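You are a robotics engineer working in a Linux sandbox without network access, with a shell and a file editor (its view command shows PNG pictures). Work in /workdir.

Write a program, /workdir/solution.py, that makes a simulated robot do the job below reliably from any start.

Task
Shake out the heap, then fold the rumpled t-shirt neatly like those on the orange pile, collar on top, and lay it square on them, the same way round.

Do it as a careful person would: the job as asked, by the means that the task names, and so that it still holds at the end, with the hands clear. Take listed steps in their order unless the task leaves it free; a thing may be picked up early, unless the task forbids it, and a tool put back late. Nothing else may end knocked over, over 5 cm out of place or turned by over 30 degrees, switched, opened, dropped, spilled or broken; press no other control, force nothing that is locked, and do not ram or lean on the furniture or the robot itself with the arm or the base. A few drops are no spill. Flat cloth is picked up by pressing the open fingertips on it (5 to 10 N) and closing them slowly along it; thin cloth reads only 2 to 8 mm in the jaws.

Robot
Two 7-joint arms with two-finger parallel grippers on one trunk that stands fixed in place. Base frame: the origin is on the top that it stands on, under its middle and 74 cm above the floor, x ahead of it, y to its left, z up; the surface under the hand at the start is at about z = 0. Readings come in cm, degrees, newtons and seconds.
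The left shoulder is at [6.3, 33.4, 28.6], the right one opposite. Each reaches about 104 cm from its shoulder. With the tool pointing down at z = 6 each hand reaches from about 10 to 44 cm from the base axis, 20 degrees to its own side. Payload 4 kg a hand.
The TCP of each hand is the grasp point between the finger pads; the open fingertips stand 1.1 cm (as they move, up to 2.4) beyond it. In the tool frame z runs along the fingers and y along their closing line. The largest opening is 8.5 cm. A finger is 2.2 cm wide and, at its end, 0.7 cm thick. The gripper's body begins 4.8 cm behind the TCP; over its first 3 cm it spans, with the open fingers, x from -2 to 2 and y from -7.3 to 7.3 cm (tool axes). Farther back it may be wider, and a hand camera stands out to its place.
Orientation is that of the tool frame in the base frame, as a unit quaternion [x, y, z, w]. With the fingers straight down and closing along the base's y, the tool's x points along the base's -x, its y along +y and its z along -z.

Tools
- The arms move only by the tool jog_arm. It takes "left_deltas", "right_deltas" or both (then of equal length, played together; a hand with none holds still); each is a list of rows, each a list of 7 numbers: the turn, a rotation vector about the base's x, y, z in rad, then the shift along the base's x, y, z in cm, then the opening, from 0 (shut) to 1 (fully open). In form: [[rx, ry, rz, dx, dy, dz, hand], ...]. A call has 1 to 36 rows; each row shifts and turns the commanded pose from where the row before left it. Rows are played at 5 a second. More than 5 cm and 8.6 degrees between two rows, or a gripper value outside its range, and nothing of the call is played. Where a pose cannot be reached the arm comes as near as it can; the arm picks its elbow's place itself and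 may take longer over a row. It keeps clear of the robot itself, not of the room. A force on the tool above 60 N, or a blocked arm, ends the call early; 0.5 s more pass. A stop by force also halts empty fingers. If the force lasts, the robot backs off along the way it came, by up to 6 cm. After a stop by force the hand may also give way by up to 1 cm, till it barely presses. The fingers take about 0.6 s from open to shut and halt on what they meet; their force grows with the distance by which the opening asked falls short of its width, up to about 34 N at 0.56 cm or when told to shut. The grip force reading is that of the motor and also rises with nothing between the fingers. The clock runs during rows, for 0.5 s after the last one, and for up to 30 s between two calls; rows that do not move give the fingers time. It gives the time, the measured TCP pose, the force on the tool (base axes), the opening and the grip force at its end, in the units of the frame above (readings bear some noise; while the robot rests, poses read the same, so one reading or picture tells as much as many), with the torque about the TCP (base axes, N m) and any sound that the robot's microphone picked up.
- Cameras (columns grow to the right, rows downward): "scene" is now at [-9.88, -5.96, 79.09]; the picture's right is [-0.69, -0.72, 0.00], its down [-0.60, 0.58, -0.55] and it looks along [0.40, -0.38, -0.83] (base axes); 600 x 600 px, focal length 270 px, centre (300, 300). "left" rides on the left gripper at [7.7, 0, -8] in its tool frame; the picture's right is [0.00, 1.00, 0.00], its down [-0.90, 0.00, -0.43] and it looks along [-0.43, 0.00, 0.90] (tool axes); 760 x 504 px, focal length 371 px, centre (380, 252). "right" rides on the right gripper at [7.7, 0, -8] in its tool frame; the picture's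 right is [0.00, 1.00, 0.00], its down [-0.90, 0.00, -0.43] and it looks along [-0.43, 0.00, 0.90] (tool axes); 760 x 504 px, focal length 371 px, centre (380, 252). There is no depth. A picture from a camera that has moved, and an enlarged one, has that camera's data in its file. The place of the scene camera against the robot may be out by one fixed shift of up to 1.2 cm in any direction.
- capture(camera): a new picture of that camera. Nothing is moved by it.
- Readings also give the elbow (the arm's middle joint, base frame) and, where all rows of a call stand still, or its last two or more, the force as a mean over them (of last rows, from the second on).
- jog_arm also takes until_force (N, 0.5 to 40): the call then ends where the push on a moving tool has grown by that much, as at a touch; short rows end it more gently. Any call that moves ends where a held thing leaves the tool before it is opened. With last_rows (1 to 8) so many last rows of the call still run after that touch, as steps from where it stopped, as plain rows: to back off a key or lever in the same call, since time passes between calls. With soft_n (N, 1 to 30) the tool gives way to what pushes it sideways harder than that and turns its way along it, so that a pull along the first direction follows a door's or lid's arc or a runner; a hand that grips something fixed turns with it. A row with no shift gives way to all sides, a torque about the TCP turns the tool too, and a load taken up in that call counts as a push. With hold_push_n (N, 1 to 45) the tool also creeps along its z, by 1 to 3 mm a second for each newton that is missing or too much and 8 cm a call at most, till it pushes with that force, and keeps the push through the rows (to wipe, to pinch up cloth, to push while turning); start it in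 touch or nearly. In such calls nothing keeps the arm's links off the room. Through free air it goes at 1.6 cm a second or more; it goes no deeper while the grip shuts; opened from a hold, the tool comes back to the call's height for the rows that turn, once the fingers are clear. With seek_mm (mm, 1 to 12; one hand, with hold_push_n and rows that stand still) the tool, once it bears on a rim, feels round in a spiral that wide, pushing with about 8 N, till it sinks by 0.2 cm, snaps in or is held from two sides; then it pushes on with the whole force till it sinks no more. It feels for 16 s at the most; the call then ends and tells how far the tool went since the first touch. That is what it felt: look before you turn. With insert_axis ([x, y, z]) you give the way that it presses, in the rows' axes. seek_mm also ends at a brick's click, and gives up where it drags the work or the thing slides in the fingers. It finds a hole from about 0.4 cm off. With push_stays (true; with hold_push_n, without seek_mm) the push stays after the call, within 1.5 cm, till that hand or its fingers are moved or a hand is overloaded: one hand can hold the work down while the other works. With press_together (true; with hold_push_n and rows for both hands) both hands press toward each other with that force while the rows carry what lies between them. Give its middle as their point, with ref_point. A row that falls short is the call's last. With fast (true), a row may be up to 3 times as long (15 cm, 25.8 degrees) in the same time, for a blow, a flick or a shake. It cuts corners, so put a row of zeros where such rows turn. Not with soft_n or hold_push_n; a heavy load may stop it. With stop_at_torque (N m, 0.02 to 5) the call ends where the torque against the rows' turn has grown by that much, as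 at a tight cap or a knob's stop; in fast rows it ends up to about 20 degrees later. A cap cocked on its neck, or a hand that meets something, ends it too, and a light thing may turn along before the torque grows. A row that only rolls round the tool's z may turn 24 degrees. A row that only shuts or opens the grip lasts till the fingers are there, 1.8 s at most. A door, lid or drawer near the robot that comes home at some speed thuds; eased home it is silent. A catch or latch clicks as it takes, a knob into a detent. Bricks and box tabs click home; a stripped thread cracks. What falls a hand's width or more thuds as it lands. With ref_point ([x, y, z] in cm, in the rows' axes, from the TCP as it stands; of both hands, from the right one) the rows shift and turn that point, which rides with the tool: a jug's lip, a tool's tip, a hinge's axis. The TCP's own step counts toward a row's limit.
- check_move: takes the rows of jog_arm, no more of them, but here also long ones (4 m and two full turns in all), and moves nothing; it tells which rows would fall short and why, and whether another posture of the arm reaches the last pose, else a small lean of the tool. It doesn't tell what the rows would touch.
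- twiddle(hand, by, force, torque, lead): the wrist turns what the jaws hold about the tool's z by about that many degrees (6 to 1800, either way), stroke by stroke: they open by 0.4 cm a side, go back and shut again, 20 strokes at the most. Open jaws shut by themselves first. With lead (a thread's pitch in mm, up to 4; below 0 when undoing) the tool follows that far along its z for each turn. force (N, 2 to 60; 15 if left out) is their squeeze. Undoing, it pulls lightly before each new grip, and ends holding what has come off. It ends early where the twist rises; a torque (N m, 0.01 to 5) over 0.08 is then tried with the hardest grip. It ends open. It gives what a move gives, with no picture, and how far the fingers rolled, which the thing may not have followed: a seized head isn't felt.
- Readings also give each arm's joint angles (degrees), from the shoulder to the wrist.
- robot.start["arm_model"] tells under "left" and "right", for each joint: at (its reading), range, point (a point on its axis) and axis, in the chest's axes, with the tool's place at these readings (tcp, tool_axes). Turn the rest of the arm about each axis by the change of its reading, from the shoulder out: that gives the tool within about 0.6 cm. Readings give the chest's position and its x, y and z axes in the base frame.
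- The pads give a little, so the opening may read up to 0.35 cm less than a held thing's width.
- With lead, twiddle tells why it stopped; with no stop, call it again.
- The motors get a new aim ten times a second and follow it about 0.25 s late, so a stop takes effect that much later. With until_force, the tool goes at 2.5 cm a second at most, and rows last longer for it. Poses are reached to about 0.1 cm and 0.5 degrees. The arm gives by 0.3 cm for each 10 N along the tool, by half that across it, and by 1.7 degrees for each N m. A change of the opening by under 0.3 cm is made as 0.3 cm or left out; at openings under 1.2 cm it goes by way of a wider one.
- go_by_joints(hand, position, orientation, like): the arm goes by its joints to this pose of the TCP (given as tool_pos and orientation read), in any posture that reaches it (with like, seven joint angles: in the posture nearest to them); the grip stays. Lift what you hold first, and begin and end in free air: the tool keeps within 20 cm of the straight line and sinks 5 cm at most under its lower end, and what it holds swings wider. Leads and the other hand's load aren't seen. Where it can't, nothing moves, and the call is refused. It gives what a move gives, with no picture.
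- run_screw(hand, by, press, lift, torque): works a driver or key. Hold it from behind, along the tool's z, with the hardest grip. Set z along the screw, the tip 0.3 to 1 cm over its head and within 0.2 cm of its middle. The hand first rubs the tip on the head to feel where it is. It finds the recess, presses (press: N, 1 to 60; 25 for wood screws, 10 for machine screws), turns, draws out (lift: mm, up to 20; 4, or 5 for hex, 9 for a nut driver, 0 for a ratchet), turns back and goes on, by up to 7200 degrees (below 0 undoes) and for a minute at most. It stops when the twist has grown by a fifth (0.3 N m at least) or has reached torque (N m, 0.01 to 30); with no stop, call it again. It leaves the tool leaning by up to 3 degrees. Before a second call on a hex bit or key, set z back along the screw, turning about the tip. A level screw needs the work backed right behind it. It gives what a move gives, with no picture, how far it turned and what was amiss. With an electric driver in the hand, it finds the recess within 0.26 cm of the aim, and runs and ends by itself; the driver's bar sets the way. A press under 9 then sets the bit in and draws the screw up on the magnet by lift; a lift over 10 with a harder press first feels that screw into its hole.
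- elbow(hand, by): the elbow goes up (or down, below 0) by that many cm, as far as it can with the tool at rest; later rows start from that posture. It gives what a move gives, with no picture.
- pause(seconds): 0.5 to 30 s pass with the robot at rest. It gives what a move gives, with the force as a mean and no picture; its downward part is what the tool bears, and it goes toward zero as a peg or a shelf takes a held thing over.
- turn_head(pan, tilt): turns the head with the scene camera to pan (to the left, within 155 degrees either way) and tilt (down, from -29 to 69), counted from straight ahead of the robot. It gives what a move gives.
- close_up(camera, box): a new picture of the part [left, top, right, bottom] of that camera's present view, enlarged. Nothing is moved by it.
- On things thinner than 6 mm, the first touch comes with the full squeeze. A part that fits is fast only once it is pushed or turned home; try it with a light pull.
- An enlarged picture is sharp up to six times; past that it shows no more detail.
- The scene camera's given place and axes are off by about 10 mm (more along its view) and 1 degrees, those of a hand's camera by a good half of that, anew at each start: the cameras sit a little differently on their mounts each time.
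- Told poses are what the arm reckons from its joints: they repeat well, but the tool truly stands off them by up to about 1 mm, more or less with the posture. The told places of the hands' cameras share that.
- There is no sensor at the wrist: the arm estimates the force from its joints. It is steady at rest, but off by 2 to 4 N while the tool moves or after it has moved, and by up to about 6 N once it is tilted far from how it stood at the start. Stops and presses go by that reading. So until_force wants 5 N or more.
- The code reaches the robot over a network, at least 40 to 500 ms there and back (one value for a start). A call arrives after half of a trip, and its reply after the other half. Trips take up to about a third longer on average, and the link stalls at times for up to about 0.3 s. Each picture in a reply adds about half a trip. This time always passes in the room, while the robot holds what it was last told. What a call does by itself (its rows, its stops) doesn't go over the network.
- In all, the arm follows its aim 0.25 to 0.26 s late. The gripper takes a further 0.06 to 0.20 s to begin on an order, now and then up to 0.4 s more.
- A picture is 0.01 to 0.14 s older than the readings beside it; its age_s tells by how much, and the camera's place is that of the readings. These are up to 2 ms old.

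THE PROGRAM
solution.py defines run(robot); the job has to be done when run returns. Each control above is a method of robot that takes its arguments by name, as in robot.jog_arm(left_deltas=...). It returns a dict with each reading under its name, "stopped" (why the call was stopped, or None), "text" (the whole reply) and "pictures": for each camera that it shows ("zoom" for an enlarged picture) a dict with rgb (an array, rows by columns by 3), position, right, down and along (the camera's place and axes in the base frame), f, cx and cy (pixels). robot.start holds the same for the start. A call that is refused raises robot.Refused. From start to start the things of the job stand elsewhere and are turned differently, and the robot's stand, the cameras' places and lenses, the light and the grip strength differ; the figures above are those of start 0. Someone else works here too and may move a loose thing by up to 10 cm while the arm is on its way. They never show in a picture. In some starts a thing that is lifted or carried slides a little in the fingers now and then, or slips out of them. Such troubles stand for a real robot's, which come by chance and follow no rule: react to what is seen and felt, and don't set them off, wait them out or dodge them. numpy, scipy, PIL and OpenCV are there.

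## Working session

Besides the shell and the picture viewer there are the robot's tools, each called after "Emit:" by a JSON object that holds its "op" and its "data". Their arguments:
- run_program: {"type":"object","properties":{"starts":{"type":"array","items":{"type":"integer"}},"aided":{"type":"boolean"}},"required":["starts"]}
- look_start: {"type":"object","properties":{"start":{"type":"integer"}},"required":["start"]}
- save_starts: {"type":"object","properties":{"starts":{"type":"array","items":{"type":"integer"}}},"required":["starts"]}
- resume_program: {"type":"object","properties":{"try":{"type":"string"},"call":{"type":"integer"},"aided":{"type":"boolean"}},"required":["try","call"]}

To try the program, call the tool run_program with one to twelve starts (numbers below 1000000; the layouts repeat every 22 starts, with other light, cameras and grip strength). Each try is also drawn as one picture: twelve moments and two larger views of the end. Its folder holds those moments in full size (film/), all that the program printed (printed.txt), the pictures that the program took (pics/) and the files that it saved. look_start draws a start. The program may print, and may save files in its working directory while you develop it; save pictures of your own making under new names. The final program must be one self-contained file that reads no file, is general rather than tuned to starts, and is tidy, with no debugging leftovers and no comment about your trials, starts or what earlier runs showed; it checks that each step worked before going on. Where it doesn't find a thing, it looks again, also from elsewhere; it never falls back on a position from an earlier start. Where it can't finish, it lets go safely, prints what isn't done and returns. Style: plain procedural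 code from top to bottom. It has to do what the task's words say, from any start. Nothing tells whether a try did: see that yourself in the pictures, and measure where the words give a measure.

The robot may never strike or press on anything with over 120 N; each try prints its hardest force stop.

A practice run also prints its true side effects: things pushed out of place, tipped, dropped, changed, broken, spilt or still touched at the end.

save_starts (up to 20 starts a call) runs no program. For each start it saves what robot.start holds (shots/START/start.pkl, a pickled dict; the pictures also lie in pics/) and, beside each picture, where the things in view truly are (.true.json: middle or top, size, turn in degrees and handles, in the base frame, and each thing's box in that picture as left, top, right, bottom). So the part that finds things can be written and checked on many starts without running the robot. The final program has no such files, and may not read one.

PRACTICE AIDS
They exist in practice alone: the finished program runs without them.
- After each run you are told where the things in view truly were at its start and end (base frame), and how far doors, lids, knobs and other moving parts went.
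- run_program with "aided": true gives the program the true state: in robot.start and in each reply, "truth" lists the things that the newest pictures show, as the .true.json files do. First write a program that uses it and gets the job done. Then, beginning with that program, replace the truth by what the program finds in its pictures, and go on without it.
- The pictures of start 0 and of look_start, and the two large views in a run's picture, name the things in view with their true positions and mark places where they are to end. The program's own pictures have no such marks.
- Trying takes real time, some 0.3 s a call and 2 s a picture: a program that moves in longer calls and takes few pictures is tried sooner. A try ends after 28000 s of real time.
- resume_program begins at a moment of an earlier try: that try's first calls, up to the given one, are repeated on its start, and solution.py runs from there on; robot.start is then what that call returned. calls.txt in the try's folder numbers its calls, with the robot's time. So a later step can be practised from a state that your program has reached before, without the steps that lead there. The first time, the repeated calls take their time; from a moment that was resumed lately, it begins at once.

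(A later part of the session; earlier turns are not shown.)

```bash
cd /workdir; cat src/10_basics.py src/20_camera.py src/30_arms.py src/40_moves.py
```

```text
import cv2
import numpy as np
from itertools import islice
from scipy.ndimage import map_coordinates
from scipy.optimize import least_squares
from scipy.spatial.transform import Rotation
from types import SimpleNamespace

HANDS = ("left", "right")
OTHER = {"left": "right", "right": "left"}
SIGNS = {"left": 1, "right": -1}
UP = np.array([0.0, 0.0, 1.0])

# What the program knows so far: the robot, its last reading, the room, the pile and the cameras' mounts.
known = SimpleNamespace()


class Failed(Exception):
    """A step did not work."""


def unit(degrees):
    a = np.radians(degrees)
    return np.stack([np.cos(a), np.sin(a)], -1)


def angle(v):
    v = np.asarray(v)
    return np.degrees(np.arctan2(v[..., 1], v[..., 0]))


def wrap(degrees):
    return (degrees + 180) % 360 - 180


def length(v):
    return np.linalg.norm(v, axis=-1)


def normed(v):
    return v / np.maximum(length(v), 1e-9)[..., None]


def at(xy, z):
    """Points of the table's plan, raised to the height z."""
    xy = np.asarray(xy, float)[..., :2]
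    return np.concatenate([xy, np.broadcast_to(z, xy.shape[:-1])[..., None]], -1)


def placed(points, frames):
    """Points given in a frame's own axes, in the base frame; a frame is [x, y, heading of its x axis]."""
    points, frames = np.asarray(points, float), np.asarray(frames, float)[..., None, :]
    xy = frames[..., :2] + points[:, :1] * unit(frames[..., 2]) + points[:, 1:2] * unit(frames[..., 2] + 90)
    return xy if points.shape[1] == 2 else at(xy, points[:, 2])


def within(xy, frame):
    """Points of the base frame in the axes of the frame."""
    return (np.asarray(xy)[..., :2] - frame[:2]) @ unit(frame[2] + np.array([0, 90])).T


# ---------------------------------------------------------------- cameras and the room

TABLE_WIDTH = 70.0


def corrected(pic, mount):
    """The picture with its camera shifted (cm) and turned (degrees) along the camera's own axes."""
    told = np.array([pic["right"], pic["down"], pic["along"]], float)
    right, down, along = Rotation.from_rotvec(np.radians(mount[3:])).as_matrix() @ told
    return dict(pic, position=pic["position"] + mount[:3] @ told, right=right, down=down, along=along)


def project(pic, points):
    d = np.asarray(points, float) - pic["position"]
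    depth = np.maximum(d @ pic["along"], 1e-3)
    return np.stack([pic["cx"] - 0.5 + pic["f"] * (d @ pic["right"]) / depth,
                     pic["cy"] - 0.5 + pic["f"] * (d @ pic["down"]) / depth], -1)


def ray(pic, pixels):
    pixels = np.asarray(pixels, float) + 0.5
    return (pic["along"] + (pixels[..., :1] - pic["cx"]) / pic["f"] * pic["right"]
            + (pixels[..., 1:] - pic["cy"]) / pic["f"] * pic["down"])


def sample(image, pixels, outside=0):
    pixels = np.clip(pixels, -1e4, 1e4).astype(np.float32)
    return cv2.remap(image, pixels[..., 0], pixels[..., 1], cv2.INTER_LINEAR, borderValue=outside)


def redness(rgb):
    """About 0 on grey things and 0.4 or more on orange cloth, whatever the light."""
    rgb = cv2.GaussianBlur(rgb.astype(np.float32), (0, 0), 0.8)
    return (rgb[..., 0] - rgb[..., 2]) / (rgb[..., 0] + rgb[..., 2] + 12)


def grey_brightness(pic):
    """Log brightness of the picture; NaN on and near cloth and the robot."""
    light = cv2.GaussianBlur(pic["rgb"].astype(np.float32).mean(2), (0, 0), 0.8)
    hidden = (redness(pic["rgb"]) > 0.25) | pic["robot"]
    hidden = cv2.dilate(hidden.astype(np.uint8), np.ones((7, 7))) > 0
    return np.where(hidden, np.nan, np.log(light + 5)).astype(np.float32)


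def find_corner(pics):
    """The heading of the back wall and the distances of the back and end walls, roughly."""
    grid = np.stack(np.meshgrid(*[np.arange(-110, 110, 0.5)] * 2), -1)
    votes = []
    for pic in pics:
        plan = sample(grey_brightness(pic), project(pic, at(grid, 0)), np.nan)
        dy, dx = np.gradient(cv2.GaussianBlur(plan, (0, 0), 1.0), 0.5)
        edge = np.hypot(dx, dy) > 0.03
        votes.append(np.c_[grid[edge], angle(np.c_[dx[edge], dy[edge]]), np.minimum(np.hypot(dx, dy)[edge], 0.15)])
    votes = np.vstack(votes)
    distances = np.arange(15, 110, 0.5)

    def strongest_line(votes, heading):
        v = votes[abs(wrap(votes[:, 2] - heading)) < 6]
        weight = np.histogram(v[:, :2] @ unit(heading), distances, weights=v[:, 3])[0]
        weight = np.convolve(weight, [1, 2, 3, 3, 3, 2, 1], "same")
        return weight.max(), distances[weight.argmax()]

    corners = []
    for heading in range(360):
        weight, back = strongest_line(votes, heading)
        on_table = abs(back - votes[:, :2] @ unit(heading) - TABLE_WIDTH / 2) < TABLE_WIDTH / 2 - 4
        end_weight, end = strongest_line(votes[on_table], heading + 90)
        corners.append((weight * end_weight, heading, back, end))
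    return np.array(max(corners)[1:])


def wall_foot(room, wall, along, beyond=0.0):
    """Points where the table meets the back (0) or end (1) wall, so far from their corner."""
    normal, side = unit(room[0] + 90 * wall), unit(room[0] + 90 - 90 * wall)
    xy = (room[1 + wall] + np.asarray(beyond))[..., None] * normal + (room[2 - wall] - along)[..., None] * side
    return at(xy, 0)


def edge_pixels(pic, light, room, wall, reach):
    """Pixels within reach (cm) of a wall's foot at which the dark table gives way to the light wall."""
    along = np.arange(2.0, (130, 62)[wall], 1.0)
    beyond = np.arange(-reach - 1, reach + 1, 0.05)
    pixels = project(pic, wall_foot(room, wall, along[:, None], beyond[None]))
    rise = np.gradient(cv2.GaussianBlur(sample(light, pixels, np.nan), (0, 0), 2.5, sigmaY=0.01), 0.05, axis=1)
    rise = np.nan_to_num(rise, nan=-1)[:, 16:-16]
    best = rise.argmax(1)
    rows = np.flatnonzero((rise.max(1) > 0.2) & (best > 0) & (best < rise.shape[1] - 1))
    return pixels[rows, best[rows] + 16]


def calibrate(shots, room):
    """Fit the walls and the three cameras' mounts so that all pictures agree on the walls' feet."""
    cameras = ("scene",) + HANDS
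    spread = np.array([[0.9] * 3 + [0.7] * 3, [0.4] * 3 + [0.4] * 3, [0.4] * 3 + [0.4] * 3])
    lights = [grey_brightness(pic) for _, pic in shots]
    x = np.r_[room, np.zeros(18)]

    def views(x):
        return [corrected(pic, x[3:].reshape(3, 6)[cameras.index(name)]) for name, pic in shots]

    def misfit(x, edges):
        pics, out = views(x), [x[3:] / spread.ravel()]
        for shot, wall, pixels in edges:
            ends = wall_foot(x, wall, np.array([0.0, 50.0])) - pics[shot]["position"]
            off = normed(ray(pics[shot], pixels)) @ normed(np.cross(*ends)) / 0.004
            out.append(off / np.sqrt(1 + (off / 2) ** 2))
        return np.concatenate(out)

    for reach in (5, 2.5, 1.2):
        edges = [(i, wall, edge_pixels(pic, lights[i], x, wall, reach))
                 for i, pic in enumerate(views(x)) for wall in (0, 1)]
        x = least_squares(misfit, x, args=([e for e in edges if len(e[2]) > 6],), max_nfev=25).x
    return x[:3], dict(zip(cameras, x[3:].reshape(3, 6)))


# ---------------------------------------------------------------- the arms' geometry
# A pose is [x, y, z, yaw, lean x, lean y, opening]: yaw is the heading of the hand's camera side, the lean is
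# how far (degrees) and which way the fingers point off straight down, and the opening is in cm.

UPPER_ARM, FOREARM, HAND = 42.1, 31.4, 31.0
FULL_OPENING, PINCH_OPENING = 8.5, 3.5
# Balls (x, y, z, radius) in the tool's frame that cover the hand; the first four open with the fingers.
HAND_BALLS = np.array([[0, 0.3, 1.0, 1.2], [0, -0.3, 1.0, 1.2], [0, 1.5, -2.5, 1.7], [0, -1.5, -2.5, 1.7],
                       [0, 5.2, -7, 2.0], [0, -5.2, -7, 2.0], [0, 0, -9, 4.0], [8.3, 0, -9.2, 3.0],
                       [5, 2.7, -15.5, 2.6], [5, -2.7, -15.5, 2.6], [0, 0, -15, 4.5], [0, 0, -23, 5.2],
                       [0, 0, -HAND, 7.0]])
RADII = np.r_[HAND_BALLS[:, 3], 6.0, 6.0, 7.5, 6.5, 6.5, 6.5]
ELBOW_DRIFT = np.r_[np.zeros(len(HAND_BALLS)), 1.0, 2.0, 3.0, 1.0]  # more room for an elbow that is not known
LEANS = np.vstack([[0, 0]] + [tilt * unit(np.arange(0, 360, 360 / n)) for tilt, n in
                              ((10, 8), (20, 12), (30, 16), (42, 16), (55, 16), (70, 20), (85, 20))])


def changed(pose, shift=(0, 0, 0), opening=None):
    """The pose, shifted and with another opening."""
    pose = np.array(pose, float)
    pose[..., :3] += shift
    if opening is not None:
        pose[..., 6] = opening
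    return pose


def tool_turn(poses):
    poses = np.atleast_2d(poses)
    zero = np.zeros(len(poses))
    return (Rotation.from_rotvec(np.radians(np.c_[poses[:, 5], -poses[:, 4], zero]))
            * Rotation.from_rotvec(np.radians(np.c_[zero, zero, poses[:, 3]])) * Rotation.from_quat([1, 0, 0, 0]))


def poses_of(places, turns, opening):
    """Poses for the TCP's places and the tool's turns."""
    fingers = turns.apply(UP).reshape(-1, 3)
    lean = normed(fingers[:, :2]) * np.degrees(np.arccos(np.clip(-fingers[:, 2:], -1, 1)))
    upright = Rotation.from_rotvec(np.radians(np.c_[-lean[:, 1], lean[:, 0], 0 * lean[:, 0]])) * turns
    return np.c_[np.reshape(places, (-1, 3)), angle(upright.apply([1, 0, 0])), lean, np.full(len(lean), opening)]


def chain(hand, joints):
    """For rows of joint angles: a point on each joint's axis, the axes, and the tool's place and turn."""
    model, joints = known.model[hand], np.atleast_2d(joints)
    turn, shift, points, axes = np.eye(3)[None], known.chest[None], [], []
    for point, axis, change in zip(model["point"], model["axis"], np.radians(joints - model["at"]).T):
        step = Rotation.from_rotvec(change[:, None] * normed(axis)).as_matrix()
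        place = turn @ point + shift
        turn = turn @ step
        shift = place - turn @ point
        points.append(turn @ point + shift)
        axes.append(turn @ axis)
    return np.stack(points, 1), np.stack(axes, 1), turn @ model["tcp"] + shift, turn @ model["tool_axes"].T


def stepped(hand, joints, pose, free=1.0):
    """The joint angles after the smallest move of the free joints toward the pose, which is how the arm moves."""
    points, axes, tcp, turn = chain(hand, joints)
    slopes = np.concatenate([np.cross(axes, tcp[:, None] - points), 30 * axes], 2).transpose(0, 2, 1) * free
    error = np.c_[pose[:3] - tcp, 30 * (tool_turn(pose) * Rotation.from_matrix(turn).inv()).as_rotvec()]
    step = np.degrees(np.linalg.pinv(slopes, 1e-3) @ error[..., None])[..., 0]
    return joints + step / np.maximum(abs(step).max(1, keepdims=True) / 25, 1)


def postures(hand, pose):
    """Joint angles that reach the pose with the elbow straight up, and swung a little to either side."""
    heading = angle(arm_shape(hand, pose)[0][0, len(HAND_BALLS) - 1] - known.shoulder[hand])
    ways = np.sign(known.model[hand]["axis"][:, 2])
    joints = np.array([[heading * ways[0], 25, twist, 85, 0, 75, (pose[3] - heading) * ways[6]]
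                       for twist in (0, -20, 20, -40, 40)])
    for _ in range(14):
        joints = stepped(hand, joints, pose, np.arange(7) != 2)
    return joints[length(chain(hand, joints)[2] - pose[:3]) < 0.5]


def arm_shape(hand, poses, joints=None):
    """The balls that cover the arm at each pose, and the room (about cm) that its joints have left.

    Without joint angles, the elbow is taken to point straight up.
    """
    poses = np.atleast_2d(poses)
    axes, shoulder = tool_turn(poses).as_matrix(), known.shoulder[hand]
    local = np.tile(HAND_BALLS[:, :3], (len(poses), 1, 1))
    local[:, :4, 1] += np.sign(HAND_BALLS[:4, 1]) * poses[:, 6:] / 2
    balls = poses[:, None, :3] + local @ axes.transpose(0, 2, 1)
    wrist = balls[:, -1]
    if joints is None:
        span, out = length(wrist - shoulder), normed(wrist - shoulder)
        cos = np.clip((UPPER_ARM ** 2 + span ** 2 - FOREARM ** 2) / (2 * UPPER_ARM * span), -1, 1)[:, None]
        elbow = shoulder + UPPER_ARM * (cos * out + np.sqrt(1 - cos ** 2) * normed(UP - out[:, 2:] * out))
        forearm, heading = normed(wrist - elbow), angle(out)
        bend = np.degrees(np.arccos(np.clip((forearm * axes[:, :, 2]).sum(1), -1, 1)))
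        hinge = np.cross(forearm, axes[:, :, 2])
        roll = angle(np.c_[-(hinge * axes[:, :, 1]).sum(1), (hinge * axes[:, :, 0]).sum(1)])
        roll = poses[:, 3] - heading + wrap(roll - poses[:, 3] + heading)
        forward = ((elbow - shoulder)[:, :2] * unit(heading)).sum(1)
        room = np.minimum.reduce([72.5 - span, span - 25, (114 - bend) / 3, (bend - 12) / 3, (166 - abs(roll)) / 5,
                                  length(wrist[:, :2] - shoulder[:2]) - 12, (135 - abs(heading)) / 5,
                                  (forward + 22) / 6])
    else:
        elbow, (low, high) = chain(hand, joints)[0][:, 3], known.model[hand]["range"].T
        room = np.atleast_2d(np.minimum(joints - low, high - joints)).min(1) / 3
    links = [wrist + (elbow - wrist) * k for k in (1 / 3, 2 / 3, 1)]
    links += [elbow + (shoulder - elbow) * k for k in (1 / 3, 2 / 3, 1)]
    return np.concatenate([balls, np.stack(links, 1)], 1), room


def present_shape(hand):
    return arm_shape(hand, known.pose[hand], np.array(known.reading[hand + "_joint angles"]))[0]


def wall_distances(xy):
    """How far points are from the back wall and from the end wall."""
    xy = np.asarray(xy)[..., :2]
    return known.room[1] - xy @ unit(known.room[0]), known.room[2] - xy @ unit(known.room[0] + 90)


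def gaps(balls, radii, others, other_radii):
    d = balls[..., :, None, :] - others[..., None, :, :]
    return (np.sqrt(np.einsum("...i,...i", d, d)) - radii[:, None] - other_radii).min((-1, -2))


def pile_distance(xy):
    beyond = abs(within(xy, known.pile)) - known.pile_size / 2
    return length(np.maximum(beyond, 0)) + np.minimum(beyond.max(-1), 0)


def clearance(hand, poses, other_balls=None, joints=None):
    """The least room (about cm) that each pose leaves: to joint limits, walls, table, pile, trunk and both arms."""
    balls, play_left = arm_shape(hand, poses, joints)
    moving, radii, n = balls[:, :-2], RADII[:-2], len(HAND_BALLS)
    walls = np.minimum(*wall_distances(moving)) - radii - (ELBOW_DRIFT if joints is None else 0)
    trunk = np.hypot(np.maximum(abs(moving[..., 0] + 2) - 4, 0), moving[..., 1]) - 5 - radii
    table = (moving[..., 2] - radii)[:, 4:] - 1
    rooms = [play_left, walls.min(1), trunk.min(1), table.min(1), gaps(balls[:, :n], RADII[:n], balls[:, -2:], RADII[-2:])]
    for shoulder in known.shoulder.values():
        above = np.maximum(moving[:, :n, 2] - shoulder[2], 0)
        rooms.append((np.hypot(length(moving[:, :n, :2] - shoulder[:2]), above) - 5 - radii[:n]).min(1))
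    if known.pile is not None:
        pile = np.maximum(pile_distance(moving[:, 2:n]), moving[:, 2:n, 2] - known.pile_top) - radii[2:n]
        rooms.append(pile.min(1) + 1.5)
    if other_balls is not None:
        rooms.append(gaps(balls[:, 4:-1], RADII[4:-1], other_balls[..., 4:, :], RADII[4:]) - 1)
    return np.minimum.reduce(rooms)


def between(poses, count):
    """The path through the poses with so many steps to each leg."""
    poses = np.asarray(poses, float)
    part = np.arange(1, count + 1)[:, None] / count
    steps = poses[..., :-1, None, :] + part * np.diff(poses, axis=-2)[..., None, :]
    return steps.reshape(*poses.shape[:-2], -1, poses.shape[-1])


def other_shape(hand, paths):
    """The balls of the other arm: along its path if it has one, else where it is."""
    return arm_shape(OTHER[hand], paths[OTHER[hand]])[0] if OTHER[hand] in paths else present_shape(OTHER[hand])


def path_clearance(paths):
    """The least room along the hands' paths (of equal length); a hand without one stays where it is."""
    dense = {h: between(paths[h], 4) for h in paths}
    return min(clearance(h, dense[h], other_shape(h, dense)).min() for h in paths)


def strain(room):
    return np.maximum(3.5 - room, 0) ** 2 + 40 * np.maximum(1 - room, 0)


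def opened(poses, outward, opening=PINCH_OPENING):
    """The poses with the fingers open, the inner one where the shut fingertips were."""
    poses = np.atleast_2d(poses)
    _, across, along = tool_turn(poses).as_matrix().transpose(2, 0, 1)
    sweep = across * np.sign(across[:, :2] @ unit(outward))[:, None] * opening / 2
    return changed(poses, sweep + along * (finger_length(0) - finger_length(opening)), opening)


def best_leans(hand, points, yaws, outward, others):
    """For the best of the yaws: (cost, poses) with the shut fingertips at the points, leaning only as needed.

    With an outward heading the path starts with a pinch, which needs both fingertips level.
    """
    best = (np.inf, None)
    for yaw, extra in sorted(yaws, key=lambda option: option[1]):
        if extra > best[0]:
            break
        first = known.pose[hand][None, 4:6] if outward is None else np.arange(-40, 41, 10)[:, None] * unit(yaw[0])
        total, before, came, stages = np.zeros(len(first)), first, [], []
        for i, point in enumerate(points):
            leans = np.vstack([first, LEANS[length(LEANS) < 45 + 1.5 * point[2]]]) if i else first
            poses = np.c_[np.tile([*point, yaw[i]], (len(leans), 1)), leans, np.zeros(len(leans))]
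            poses[:, :3] = hand_point(poses)
            room = clearance(hand, poses if i or outward is None else opened(poses, outward),
                             None if others is None else others[i % len(others)])
            change = length(leans[:, None] - before[None])
            ways = total + 0.12 * change + 0.002 * change ** 2
            came.append(ways.argmin(1))
            total, before = ways.min(1) + strain(room) + (0.02 if i else 0.08) * length(leans), leans
            stages.append(poses)
            if total.min() + extra > best[0]:
                break
        else:
            picks = [int(total.argmin())]
            for step in came[:0:-1]:
                picks.insert(0, step[picks[0]])
            best = total.min() + extra, np.array([stage[k] for stage, k in zip(stages, picks)])
    return best


def finger_length(opening):
    """How far the fingertips stand beyond the TCP."""
    return np.minimum(np.sqrt(5.71 ** 2 - (np.asarray(opening) / 2 - 0.49) ** 2) - 3.2, 2.45)


def hand_point(tip_poses):
    """Where the TCP is when the fingertips are at the pose's point; leaning tips stand on their lower edge."""
    tip_poses = np.atleast_2d(tip_poses)
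    axes = tool_turn(tip_poses).as_matrix()
    return (tip_poses[:, :3] - finger_length(tip_poses[:, 6:]) * axes[:, :, 2]
            + 0.9 * abs(axes[:, 2, :1]) * UP)


def yaw_choices(hand, point, closing, slack):
    """(yaw, cost) for each way to have the fingers close within slack degrees of a heading."""
    heading = angle(point[:2] - known.shoulder[hand][:2])
    yaws = []
    for off in np.arange(-slack, slack + 1, 15 if slack < 60 else 30):
        for side in (90, -90):
            yaw = heading + wrap(closing + off + side - heading)
            if abs(yaw - heading) < 165:
                yaws.append((yaw, 0.08 * abs(off) * (slack < 90) + 0.015 * abs(yaw - heading)))
    return yaws


def plan_strokes(points, outward=None, slack=15, turn=0.0):
    """(cost, poses) for one or both hands' fingertips to run through their points together.

    The hands turn by about turn (in all, or up to each point). With outward, the heading from the cloth to its
    edge, the first points are pinches; without, the hands go on from where they are.
    """
    paths, costs = {}, {}
    for hand in (list(points) * 2)[:2 * len(points) - 1]:
        other, part = OTHER[hand], np.linspace(0, 1, len(points[hand]))
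        turns = turn * part if np.isscalar(turn) else np.asarray(turn)
        in_the_way = other in paths or (other not in points and not known.pose[other][6])
        if outward is None:
            yaws = [(known.pose[hand][3] + turns + off * part, 0.06 * abs(off))
                    for off in range(-slack, slack + 1, 30 if slack > 15 else 15)]
        else:
            yaws = [(yaw + turns, cost) for yaw, cost in yaw_choices(hand, points[hand][0], outward, slack)]
        costs[hand], paths[hand] = best_leans(hand, np.asarray(points[hand], float), yaws, outward,
                                              other_shape(hand, paths) if in_the_way else None)
    return sum(costs.values()), paths
# ---------------------------------------------------------------- moving

def measured_pose(hand, near_yaw):
    pose = poses_of(known.reading[hand + "_tool_pos"], Rotation.from_quat(known.reading[hand + "_orientation"]),
                    min(known.reading[hand + "_width"], FULL_OPENING))[0]
    pose[3] = near_yaw + wrap(pose[3] - near_yaw)
    return pose


def joints_now(hand):
    return np.array(known.reading[hand + "_joint angles"])


def fingertips(hand):
    pose = known.pose[hand]
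    return 2 * pose[:3] - hand_point(pose)[0]


def rows_through(paths, step=4.8, turn=8.0):
    """The hands' paths, cut into equal numbers of poses a row apart."""
    counts = np.max([np.maximum(length(np.diff(path[:, :3], axis=0)) / step, length(np.diff(path[:, 3:6], axis=0)) / turn)
                     for path in paths.values()], 0)
    counts = np.maximum(np.ceil(counts - 1e-6), 1).astype(int)
    return {h: np.vstack([path[:1]] + [between(path[i:i + 2], n) for i, n in enumerate(counts)])
            for h, path in paths.items()}


def from_here(paths):
    return {h: np.vstack([known.pose[h], path]) for h, path in paths.items()}


def foreseen(hand, starts, poses):
    """The joint angles at each of the poses (first axis) for each start, as the elbow drifts on the way."""
    joints = [np.atleast_2d(starts)]
    for pose in between(poses, 2):
        joints.append(stepped(hand, joints[-1], pose))
    return np.array(joints[::2])


def foreseen_room(hand, starts, rows):
    """The room that the arm will have at each row, for each of its starting postures, and its joint angles."""
    other, joints = OTHER[hand], foreseen(hand, starts, rows[hand])
    beside = present_shape(other)
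    if other in rows:
        beside = arm_shape(other, rows[other], foreseen(other, joints_now(other), rows[other])[:, 0])[0]
    return np.array([clearance(hand, rows[hand], beside, joints[:, k]) for k in range(joints.shape[1])]), joints


def swing_room(hand, posture):
    """The room that the arm has while its joints go straight to the posture."""
    joints = between([joints_now(hand), posture], 12)
    places, turns = chain(hand, joints)[2:]
    poses = poses_of(places, Rotation.from_matrix(turns), known.pose[hand][6])
    strayed = length(places - known.pose[hand][:3]).max()
    return min(clearance(hand, poses, present_shape(OTHER[hand]), joints).min(), places[:, 2].min() - 5,
               (20 if known.pose[hand][6] else 6) - strayed)


def ready_elbows(paths):
    """In free air: give each arm the posture from which its elbow keeps clearest along the paths. True if they do."""
    count = len(next(iter(paths.values())))
    rows = rows_through(from_here({**paths, **{h: [known.pose[h]] * count for h in HANDS if h not in paths}}))
    for hand in rows:
        pose = known.pose[hand]
        starts = np.vstack([joints_now(hand)] + [p for p in postures(hand, pose) if swing_room(hand, p) > 1])
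        room, joints = foreseen_room(hand, starts, rows)
        cost = strain(room).max(1) + 0.05 * np.maximum(abs(joints[[0, -1], :, 2]) - 45, 0).sum(0)
        best = np.argmin(cost + (2.5 + 0.01 * abs(starts[:, 2])) * (np.arange(len(starts)) > 0))
        if best:
            log('   reset',hand,starts[0],'->',starts[best],room.min(1),cost)
            try:
                known.reading = known.robot.go_by_joints(hand=hand, position=pose[:3].tolist(), like=starts[best].tolist(),
                                                         orientation=tool_turn(pose).as_quat()[0].tolist())
            except known.robot.Refused as e:
                log('   refused',e)
                continue
            pose[:6] = measured_pose(hand, pose[3])[:6]
    return not any(len(tight_rows(hand, rows)) for hand in paths)


def tight_rows(hand, rows):
    room = foreseen_room(hand, joints_now(hand), rows)[0][0]
    return np.flatnonzero(room < min(-0.3, room[0] - 0.4))


def safe_rows(rows):
    """How many rows can be played before an arm comes too near something. Elbows are raised where that helps."""
    count = len(next(iter(rows.values()))) - 1
    for hand in rows:
        for last_try in (False, True):
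            tight = tight_rows(hand, rows)
            if not len(tight) or tight[0] > 4 or last_try:
                break
            log('   raise',hand,tight)
            known.reading = known.robot.elbow(hand=hand, by=15)
        count = min([count, *np.maximum(tight - 3, np.minimum(tight - 1, 1))])
    if count < 1:
        raise Failed("an arm would come too near something")
    return int(count)


def play(paths, step=4.8, **options):
    """Play the hands' lists of poses together, in rows of at most step cm. True if they were carried out."""
    rows = rows_through(from_here(paths), step, 24.0 if options.get("fast") else 8.0)
    while len(next(iter(rows.values()))) > 1:
        count, deltas = safe_rows({h: poses[:37] for h, poses in rows.items()}), {}
        for hand, poses in rows.items():
            turns = tool_turn(poses[:count + 1])
            deltas[hand + "_deltas"] = np.c_[(turns[1:] * turns[:-1].inv()).as_rotvec(),
                                             np.diff(poses[:count + 1, :3], axis=0),
                                             np.clip(poses[1:count + 1, 6] / FULL_OPENING, 0, 1)].tolist()
            rows[hand], known.pose[hand] = poses[count:], poses[count].copy()
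        known.reading = known.robot.jog_arm(**deltas, **options)
        for hand in paths:
            known.pose[hand][:6] = measured_pose(hand, known.pose[hand][3])[:6]
        if known.reading["stopped"] or "out of reach" in known.reading["text"]:
            return False
    return True


def duration(paths):
    """About how many rows the paths (poses along the last axis but one) take."""
    legs = np.diff(paths, axis=-2)
    return np.maximum(length(legs[..., :3]) / 4.8, length(legs[..., 3:6]) / 8).sum(-1)


def detours(hand, goal, count):
    """The straight way to the goal and random ways round, each through two poses in between."""
    rng, start, shoulder = np.random.default_rng(count), known.pose[hand], known.shoulder[hand][:2]
    ways = np.tile(start + np.array([[0], [1 / 3], [2 / 3], [1]]) * (goal - start), (count, 1, 1))
    size = np.linspace(0, 1, count)[:, None, None]
    part = np.sort(rng.random((count, 2, 1)), 1)
    ways[1:, 1:3, 3:6] = (start + part * (goal - start))[1:, :, 3:6]
    ends = np.array([start[:2], goal[:2]]) - shoulder
    ways[1::2, 1:3, :2] = shoulder + np.linspace(*length(ends), 4)[1:3, None] * unit(np.linspace(*angle(ends), 4)[1:3])
    ways[:, 1:3, :3] += size * (rng.normal(0, 11, (count, 1, 3)) + rng.normal(0, 5, (count, 2, 3)))
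    ways[:, 1:3, 4:6] += size * rng.normal(0, 10, (count, 1, 2))
    ways[:, 1:3, 2] = np.maximum(ways[:, 1:3, 2], min(start[2], goal[2]))
    return ways


def clear_ways(goals):
    """Clear ways for the hands to go to their goals together, the quickest first."""
    first, last = (path_clearance({h: [end[h]] * 2 for h in goals}) for end in (known.pose, goals))
    needed = np.interp(np.arange(21), [0, 7, 13, 20], np.minimum([first - 0.3, 1.5, 1.5, max(last - 0.3, -1)], 1.5))
    for count in (1, 40, 250):
        ways = {h: detours(h, goals[h], count) for h in goals}
        dense = {h: between(ways[h], 7).reshape(-1, 7) for h in goals}
        room = np.min([clearance(h, dense[h], other_shape(h, dense)).reshape(count, -1) for h in goals], 0)
        for k in np.argsort(np.max([duration(w) for w in ways.values()], 0)):
            if (room[k] > needed).all() and (k or count == 1):
                yield {h: ways[h][k, 1 if k else 3:] for h in goals}


def travel(goals):
    """Bring hands to their goal poses through free air: together if they can, else one after the other."""
    for way in islice(clear_ways(goals), 4):
        if ready_elbows(way):
            if not play(way):
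                raise Failed("a hand was held up on its way")
            return
    for hand in HANDS if len(goals) == 2 else ():
        if path_clearance({hand: [goals[hand]] * 2}) > 0 and any(clear_ways({hand: goals[hand]})):
            travel({hand: goals[hand]})
            return travel({OTHER[hand]: goals[OTHER[hand]]})
    raise Failed("no clear way for the hands")


def begin(robot):
    """Note the robot's shoulders and where its hands are."""
    known.robot, known.reading = robot, robot.start
    known.chest = np.array(robot.start["chest position"])
    known.model = model = {h: {k: np.array(v) for k, v in robot.start["arm_model"][h].items()} for h in HANDS}
    known.shoulder = {h: known.chest + [*model[h]["point"][0][:2], model[h]["point"][1][2]] for h in HANDS}
    known.pose, known.pile = {}, None
    for hand in HANDS:
        heading = angle(robot.start[hand + "_tool_pos"] - known.shoulder[hand])
        known.pose[hand] = measured_pose(hand, heading + joints_now(hand)[6] * model[hand]["axis"][6][2])
    known.mount = {camera: np.zeros(6) for camera in ("scene",) + HANDS}
```

```bash
cd /workdir; cat src/50_looking.py src/60_table.py src/70_grips.py src/75_shirt.py
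```

```text
# ---------------------------------------------------------------- looking

PIXEL = 0.25  # cm, in plan views
CAMERA_PLACE = np.array([7.7, 0.0, -8.0])
CAMERA_SIGHT = np.array([-0.2, 0.0, 0.98])  # the middle of what the fingers leave free of a hand camera's view


def with_robot(pic, camera):
    """The picture with a mask of what the robot may hide in it."""
    balls = [between([[0, 0, 0, 6], [0, 0, 6, 6], [-1, 0, 26, 5.5], [-4, 0, 34, 3], [-11, 0, 56, 3]], 8)]
    for hand in HANDS:
        shape = np.c_[present_shape(hand)[0], RADII]
        own = len(HAND_BALLS) if hand == camera else 0
        links = np.vstack([shape[[-8, -7, -4, -1]], [*at(shape[-1], 3), 5.0]])
        balls += [shape[own:len(HAND_BALLS)], between(links[2:] if own else links, 8)]
    balls = np.vstack(balls)
    depth = (balls[:, :3] - pic["position"]) @ pic["along"]
    balls, depth = balls[depth > balls[:, 3] + 2], depth[depth > balls[:, 3] + 2]
    rim = normed(np.cross(balls[:, None, :3] - pic["position"], at(unit(np.arange(0, 360, 20)), 0) @ [
        pic["right"], pic["down"], pic["along"]]))
    mask = np.zeros(pic["rgb"].shape[:2], np.uint8)
    for outline in project(pic, balls[:, None, :3] + (balls[:, None, 3:] + 0.4) * rim):
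        cv2.fillConvexPoly(mask, np.clip(outline, -8000, 8000).astype(np.int32), 1)
    if camera != "scene":
        half = known.pose[camera][6] / 2
        to_camera = np.array([[0, 1, 0], [-0.903, 0, -0.43], [-0.43, 0, 0.903]]) * 1.0
        for side in (1, -1):
            finger = [[x, side * y, z] for x in (-1.6, 1.6) for y, z in
                      ((half - 0.5, 3), (half + 1.5, 3), (half + 3.5, -2), (8, -5), (0, -5), (half - 0.5, -3.5))]
            seen = (finger - CAMERA_PLACE) @ to_camera.T
            outline = [pic["cx"], pic["cy"]] + pic["f"] * seen[:, :2] / seen[:, 2:]
            cv2.fillConvexPoly(mask, cv2.convexHull(outline.astype(np.int32)), 1)
    return dict(pic, robot=(mask > 0) & (redness(pic["rgb"]) < 0.3))


def take_picture(camera, points=None):
    """A new picture; of the scene camera, the part that holds the points can be had enlarged."""
    if points is None:
        pic = known.robot.capture(camera=camera)["pictures"][camera]
    else:
        pixels = project(known.scene, points)
        middle, size = (pixels.min(0) + pixels.max(0)) / 2, min(np.ptp(pixels, axis=0).max() / 2 + 4, 299)
        middle = np.clip(middle, size, 600 - size)
        box = [int(v) for v in (*(middle - size), *(middle + size))]
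        pic = known.robot.close_up(camera=camera, box=box)["pictures"]["zoom"]
    return with_robot(corrected(pic, known.mount[camera]), camera)


def plan_view(pic, middle, size, z):
    """The picture as seen from straight above at the height z: its colours, their places, what is cloth or seen."""
    steps = np.arange(-size / 2, size / 2, PIXEL)
    xy = np.stack(np.meshgrid(steps, steps), -1) + np.asarray(middle)[:2]
    pixels = project(pic, at(xy, z))
    rgb = sample(pic["rgb"], pixels)
    seen = sample((~pic["robot"]).astype(np.uint8), pixels) > 0
    cloth = seen & (sample(redness(pic["rgb"]), pixels) > 0.33)
    return SimpleNamespace(rgb=rgb, xy=xy, seen=seen, cloth=cloth, pic=pic, z=z)


def disc(radius):
    size = 2 * int(round(radius / PIXEL)) + 1
    return cv2.getStructuringElement(cv2.MORPH_ELLIPSE, (size, size))


def blobs(mask, least=15):
    """The mask's patches of at least so many square cm, holes filled, the largest first."""
    mask = cv2.morphologyEx(mask.astype(np.uint8), cv2.MORPH_CLOSE, disc(0.5))
    outlines = sorted(cv2.findContours(mask, cv2.RETR_EXTERNAL, cv2.CHAIN_APPROX_NONE)[0], key=cv2.contourArea)
    return [cv2.drawContours(np.zeros_like(mask), [o], 0, 1, -1) > 0
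            for o in outlines[::-1] if cv2.contourArea(o) * PIXEL ** 2 >= least]


def viewing_pose(hand, target, distance, goals, not_yaws=(), slant=0.06):
    """A pose from which the hand's camera sees the target; slant is the cost of a degree off straight down."""
    heading = angle(target[:2] - known.shoulder[hand][:2])
    poses = np.array([[0, 0, 0, heading + roll, *lean, FULL_OPENING] for roll in range(-150, 151, 20)
                      for lean in LEANS[length(LEANS) < 60]])
    axes = tool_turn(poses).as_matrix()
    sight = axes @ CAMERA_SIGHT
    poses[:, :3] = target - distance * sight - axes @ CAMERA_PLACE
    other = other_shape(hand, goals)
    cost = (strain(clearance(hand, poses, other) - 1) + slant * np.degrees(np.arccos(-sight[:, 2]))
            + 0.1 * duration(np.stack([0 * poses + known.pose[hand], poses], 1)))
    for yaw in not_yaws:
        cost += 0.2 * np.maximum(70 - abs(wrap(poses[:, 3] - yaw)), 0)
    return poses[cost.argmin()]


def aim_head(target):
    d = np.asarray(target) - known.scene["position"]
    known.reading = known.robot.turn_head(pan=float(angle(d)),
                                          tilt=float(min(angle([length(d[:2]), -d[2]]), 65)))
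    known.scene = take_picture("scene")


def survey():
    """Find the walls and set the cameras right against each other. Gives the pictures that were taken."""
    shots = [(camera, with_robot(pic, camera)) for camera, pic in known.robot.start["pictures"].items()]
    known.scene = dict(shots)["scene"]
    known.room = find_corner([pic for _, pic in shots])
    yaws = {h: [known.pose[h][3]] for h in HANDS}
    for along in (20, 35):
        goals = {}
        for hand in HANDS:
            side = wall_distances(known.shoulder[hand])[1] > wall_distances(known.shoulder[OTHER[hand]])[1]
            target = wall_foot(known.room, 0, along + 30.0 * side, -16.0)
            goals[hand] = viewing_pose(hand, target, 45, goals, yaws[hand], 0.02)
            yaws[hand].append(goals[hand][3])
        travel(goals)
        shots += [(hand, take_picture(hand)) for hand in HANDS]
        aim_head(at((wall_foot(known.room, 0, 0.0)[:2] * (0.7 if along == 20 else 0.25) + [10, 0]), 0))
        shots.append(("scene", known.scene))
    known.room, known.mount = calibrate(shots, known.room)
    known.scene = corrected(known.scene, known.mount["scene"])
    return [(camera, corrected(pic, known.mount[camera])) for camera, pic in shots]


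# ---------------------------------------------------------------- the pile and the free table

def common_view(pics, middle, size, z):
    """The plan view in which cloth is only what every picture that sees the place shows as cloth."""
    views = [plan_view(pic, middle, size, z) for pic in pics]
    seen = np.sum([view.seen for view in views], 0)
    cloth = np.sum([view.cloth for view in views], 0)
    back, end = wall_distances(views[0].xy)
    on_table = (back > 0) & (end > 0) & (back < TABLE_WIDTH + 5)
    return SimpleNamespace(xy=views[0].xy, seen=seen > 0, cloth=on_table & (cloth > 0.8 * seen))


def solid(mask):
    return np.any(blobs(mask) + [mask], 0)


def printed(view, blob):
    """The white print within a patch of cloth."""
    inner = cv2.erode(blob.astype(np.uint8), disc(1.0)) > 0
    return inner & (redness(view.rgb) < 0.3) & (view.rgb.mean(2) > np.median(view.rgb[blob].mean(1)))


def box_of(view, blob):
    """The frame (x along the longer sides) and the size of the box round a patch, and how well it fills it."""
    blob = cv2.morphologyEx(blob.astype(np.uint8), cv2.MORPH_OPEN, disc(1.0)) > 0
    middle, size, turn = cv2.minAreaRect(view.xy[blob].astype(np.float32))
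    frame = np.array([*middle, turn + 90 * (size[1] > size[0])])
    return frame, np.array(sorted(size)[::-1]), blob.sum() * PIXEL ** 2 / np.prod(size)


def table_room(xy):
    """How far points are from the table's edges and from everything that stands on it."""
    xy = np.asarray(xy)[..., :2]
    back, end = wall_distances(xy)
    bases = [length(xy - shoulder[:2]) - 5.5 for shoulder in known.shoulder.values()]
    return np.minimum.reduce([back, end, TABLE_WIDTH - back, known.room[2] + 32 - end, length(xy) - 6, xy[..., 0] + 2,
                              pile_distance(xy), *bases])


def map_reach():
    """For each hand, the most room that it can have with its fingertips at each point of a grid over the table."""
    grid = np.stack(np.meshgrid(np.arange(-20, 92, 4.0), np.arange(-88, 92, 4.0), np.arange(0, 80, 20.0),
                                indexing="ij"), -1)
    back, end = wall_distances(grid)
    known.reach = {}
    for hand in HANDS:
        near = (np.minimum(back, end) > -3) & (back < TABLE_WIDTH + 15) & (length(grid - known.shoulder[hand]) < 95)
        points = grid[near]
        heading = angle(points - known.shoulder[hand])
        best = np.full(len(points), -6.0)
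        for tilt, way in [(0, 0)] + [(t, w) for t in (25, 50, 75) for w in (0, -50, 50, -100, 100, 180)]:
            for roll in (0, -70, 70, -140, 140):
                rows = np.flatnonzero((best < 4 - 0.025 * tilt) & (tilt < 30 + 1.5 * points[:, 2]))
                poses = np.c_[points[rows], heading[rows] + roll, tilt * unit(heading[rows] + way), 0 * rows]
                poses[:, :3] = hand_point(poses)
                best[rows] = np.maximum(best[rows], np.minimum(clearance(hand, poses), 4.5) - 0.025 * tilt)
        known.reach[hand] = np.full(grid.shape[:3], -6.0)
        known.reach[hand][near] = best


def reach_cost(hand, points):
    cells = (np.asarray(points) - [-20, -88, 0]) / [4, 4, 20]
    return strain(map_coordinates(known.reach[hand], np.moveaxis(cells, -1, 0), order=1, mode="nearest") - 0.5)


def pair_cost(left, right):
    """The cost of the two hands running through these points: for their reach, and for coming near each other."""
    part = np.array([1.0, 0.75, 0.5])[:, None]
    arms = [known.shoulder[h][:2] + part * (p[..., None, :2] - known.shoulder[h][:2]) for h, p in zip(HANDS, (left, right))]
    gap = length(arms[0][..., :, None, :] - arms[1][..., None, :, :]).min((-1, -2))
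    crossing = 0.15 * np.maximum(20 - gap, 0) ** 2 + 0.3 * np.maximum(right[..., 1] - left[..., 1], 0)
    return reach_cost("left", left).max(-1) + reach_cost("right", right).max(-1) + crossing.max(-1)


def covered(outline):
    """Points a few cm apart that cover the polygon."""
    outline = np.array(outline, float)
    rim = np.vstack([between([a, b], int(length(b - a) / 6) + 1) for a, b in zip(outline, np.roll(outline, -1, 0))])
    return np.vstack([rim] + [rim.mean(0) + part * (rim[::n] - rim.mean(0)) for part, n in ((0.7, 2), (0.35, 4))])


def best_frames(lying, reach, count=1, margin=3.0):
    """(cost, frame) of the best places for a motion that leaves cloth within the outline; reach gives its own cost."""
    lying = np.asarray(lying, float)
    spots = np.stack(np.meshgrid(np.arange(-20, 90, 2.0), np.arange(-80, 80, 2.0)), -1).reshape(-1, 2)
    spots = spots[table_room(spots) > 4]
    frames = np.c_[np.repeat(spots, 36, 0), np.tile(np.arange(0, 360, 10), len(spots))]
    frames[:, :2] = placed(-lying.mean(0, keepdims=True), frames)[:, 0]
    room = table_room(placed(lying, frames)).min(1)
    frames = frames[room > min(room.max(), margin) - 9]
    cost = reach(frames)
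    kept = np.argsort(cost)[:4000]
    frames, room = frames[kept], table_room(placed(covered(lying), frames[kept]))
    cost = cost[kept] + 0.25 * np.maximum(margin - room.min(1), 0) ** 2 + np.maximum(-room, 0).sum(1)
    cost -= 0.05 * room.min(1)
    middles, best = placed(lying.mean(0, keepdims=True), frames)[:, 0], []
    for _ in range(count):
        k = cost.argmin()
        best.append((cost[k], frames[k]))
        cost[length(middles - middles[k]) + abs(wrap(frames[:, 2] - frames[k, 2])) / 4 < 5] = np.inf
    return best


def resting_pose(hand, beside, spots=()):
    """(cost, pose): a pose well clear of the other arm at the poses beside, which hides few of the spots."""
    poses = np.array([[*at(known.shoulder[hand][:2] + out * unit(heading), z), heading + roll, *(tilt * unit(heading)),
                       PINCH_OPENING]
                      for out, z, tilt in ((30, 22, 0), (40, 22, 0), (34, 36, 0), (52, 45, 45), (24, 42, 0), (50, 72, 75))
                      for heading in range(-100, 101, 10) for roll in (-80, 0, 80)])
    room = np.min([clearance(hand, poses, other) for other in arm_shape(OTHER[hand], beside)[0]], 0)
    cost = strain(room - 1) + 0.15 * duration(np.stack([0 * poses + known.pose[hand], poses], 1))
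    cost += 0.1 * np.maximum(20 - SIGNS[hand] * poses[:, 1], 0)
    if len(spots):
        balls = arm_shape(hand, poses)[0] - known.scene["position"]
        along = balls @ normed(spots - known.scene["position"]).T
        cost += 40 * (length(balls)[..., None] ** 2 - along ** 2 < (RADII[:, None] + 1) ** 2).any(1).mean(1)
    return cost.min(), poses[cost.argmin()]


def make_way(hand, path):
    """Take the other hand, if it is free, out of the way of this hand's path."""
    other, path = OTHER[hand], np.vstack([path[0], between(path, 2)])
    beside = clearance(hand, path, present_shape(other))
    if known.pose[other][6] and (beside < np.minimum(clearance(hand, path), 6)).any():
        travel({other: resting_pose(other, np.vstack([known.pose[hand], path]))[1]})


def look_down(target, size, z, hands=HANDS, distance=42):
    """A plan view round the target from whichever of the free hands can look down on it best."""
    target = at(target, z)
    hand = min(hands, key=lambda h: reach_cost(h, target[None] + 30 * UP)[0] + 0.05 * length(target - known.pose[h][:3]))
    goals, other = {}, OTHER[hand]
    if other in hands and length(known.pose[other][:2] - target[:2]) < 0.5 * size + 10:
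        goals[other] = resting_pose(other, [[*at(target, 30), angle(target - known.shoulder[hand]), 0, 0, 8]])[1]
    goals[hand] = viewing_pose(hand, target, distance, goals)
    travel(goals)
    return plan_view(take_picture(hand), target, size, z)


def stand_back(middle, radius):
    """Take both arms out of the scene camera's sight of the table round the middle."""
    spots = at(middle[:2] + covered(radius * unit(np.arange(0, 360, 45))), 0)
    spots, goals = spots[table_room(spots) > 0], {"left": np.array([36, 55, 22, 35, 0, 0, 0])}
    for hand in HANDS[::-1]:
        goals[hand] = resting_pose(hand, goals[OTHER[hand]], spots)[1]
    travel(goals)


def watch(middle, size, z):
    """A plan view round the middle from the scene camera, with both arms out of its sight."""
    middle = at(middle, z)
    stand_back(middle, 0.4 * size)
    if normed(middle - known.scene["position"]) @ known.scene["along"] < 0.94:
        aim_head(middle)
    return plan_view(take_picture("scene", middle + at(0.5 * size * unit(np.arange(0, 360, 30)), 0)), middle, size, z)


def print_height(pics, middle):
    """The height at which the pictures agree best on what lies round the middle."""
    heights, agreement = np.arange(0.6, 10, 0.2), []
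    for z in heights:
        views = [plan_view(pic, middle, 14, z) for pic in pics]
        greys = [redness(view.rgb).ravel() for view in views if view.seen.mean() > 0.9]
        agreement.append(np.corrcoef(greys).mean() if len(greys) > 1 else 0)
    return heights[np.argmax(agreement)]


def find_pile_and_heap(pics):
    """Tell the pile from the heap, measure the pile from above, and give the heap's middle."""
    view = common_view(pics, (30, 0), 170, 3.0)
    cores = blobs(cv2.morphologyEx(solid(view.cloth).astype(np.uint8), cv2.MORPH_OPEN, disc(4)), 120)
    if len(cores) < 2:
        raise Failed("the pile and the heap were not both seen")
    pile, heap = sorted(cores[:2], key=lambda blob: -box_of(view, blob)[2] * blob.sum() ** 0.25)
    middle = view.xy[pile].mean(0)
    close = look_down(middle, 44, 4.0)
    known.pile_top = print_height([close.pic] + pics, middle)
    close = plan_view(close.pic, middle, 44, known.pile_top)
    heap_core = view.xy[heap].mean(0)
    own = length(close.xy - middle) < length(close.xy - heap_core) + 4
    blob = blobs(cv2.morphologyEx(solid(close.cloth & own).astype(np.uint8), cv2.MORPH_OPEN, disc(3)))[0]
    known.pile, known.pile_size, _ = box_of(close, blob)
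    if within(close.xy[printed(close, blob)], known.pile)[:, 0].mean() > 0:
        known.pile[2] += 180
    return heap_core, close


# ---------------------------------------------------------------- gripping cloth

INSET = 3.3  # cm from the cloth's edge to where the fingers meet in a pinch


def holds(hand):
    return known.pose[hand][6] == 0 and known.reading[hand + "_width"] > 0.1


def check_holds(hands):
    if not all(holds(hand) for hand in hands):
        raise Failed("the shirt slipped from the fingers")


def approach(paths, poses):
    """Bring the hands over the poses, with their elbows ready for the paths."""
    above = {}
    for hand, pose in poses.items():
        shifts = at(np.vstack([[0, 0], 4 * unit(np.arange(0, 360, 45))]), 8)
        options = changed(np.tile(pose, (len(shifts), 1)), shifts)
        beside = other_shape(hand, {**poses, **above}) if len(poses) == 2 else None
        above[hand] = options[np.argmin(strain(clearance(hand, options, beside)) + 0.3 * length(shifts[:, :2]))]
        if len(poses) == 1:
            make_way(hand, np.vstack([above[hand], paths[hand]]))
    travel(above)
    ready_elbows(paths)


def pinch(paths, outward, opening=PINCH_OPENING):
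    """Press the open fingertips on the cloth at the start of the paths and close them slowly along it.

    The inner finger stays where it is, while the outer one sweeps the cloth's edge in to it.
    """
    poses = {h: opened(paths[h][0], outward, opening)[0] for h in paths}
    approach(paths, poses)
    play({h: [changed(poses[h], z * UP) for z in (3.5, 0.6)] for h in paths})
    parts = np.r_[0, 0, 0, 0, np.linspace(0, 1, 8), 1, 1]
    play({h: [changed(known.pose[h], k * at(paths[h][0, :2] - poses[h][:2], 0), (1 - k) * opening) for k in parts]
          for h in paths}, hold_push_n=8)
    check_holds(paths)


def follow(paths, step=4.8, **options):
    """Play the paths of hands that hold cloth. True if they were carried out."""
    done = play({h: changed(path, opening=0) for h, path in paths.items()}, step, **options)
    check_holds(paths)
    return done


def release(hands, rise=7.0):
    """Open the fingers and take them up and out of the cloth."""
    poses = {h: changed(known.pose[h], opening=PINCH_OPENING) for h in hands}
    back = {h: -tool_turn(poses[h]).apply(UP)[0] for h in hands}
    play({h: [poses[h], poses[h], changed(poses[h], rise * normed(back[h] + 0.3 * UP))] for h in hands})


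def shake(hands, times=1):
    """Shake the hanging shirt with quick strokes down and up."""
    follow({h: [changed(known.pose[h], -drop * UP) for drop in (11, 11, 0, 0) * times] for h in hands}, 14, fast=True)


# ---------------------------------------------------------------- the shirt's shape
# In the shirt's own frame the hem lies along x and the collar toward y.

HALF_OUTLINE = np.array([[17.7, 0], [17.6, 29.6], [21, 27.6], [27, 36.3], [17.3, 43.8], [6, 47.2], [0, 45.8]])
OUTLINE = np.vstack([HALF_OUTLINE, HALF_OUTLINE[-2::-1] * [-1, 1]])
SIDE_GRIPS = np.array([[17.7 - INSET, 1.8], [26.6 - INSET, 35.8]])  # at the hem's corner and at the sleeve's tip
SIDE_FOLD, HALF_FOLD = 10.75, 22.3


def shirt_view(view):
    """The largest patch of cloth in the plan view that is not the pile."""
    found = blobs(view.cloth & (pile_distance(view.xy) > 1.5) & (np.minimum(*wall_distances(view.xy)) > -8))
    if not found:
        raise Failed("the shirt was not seen")
    return found[0]
```

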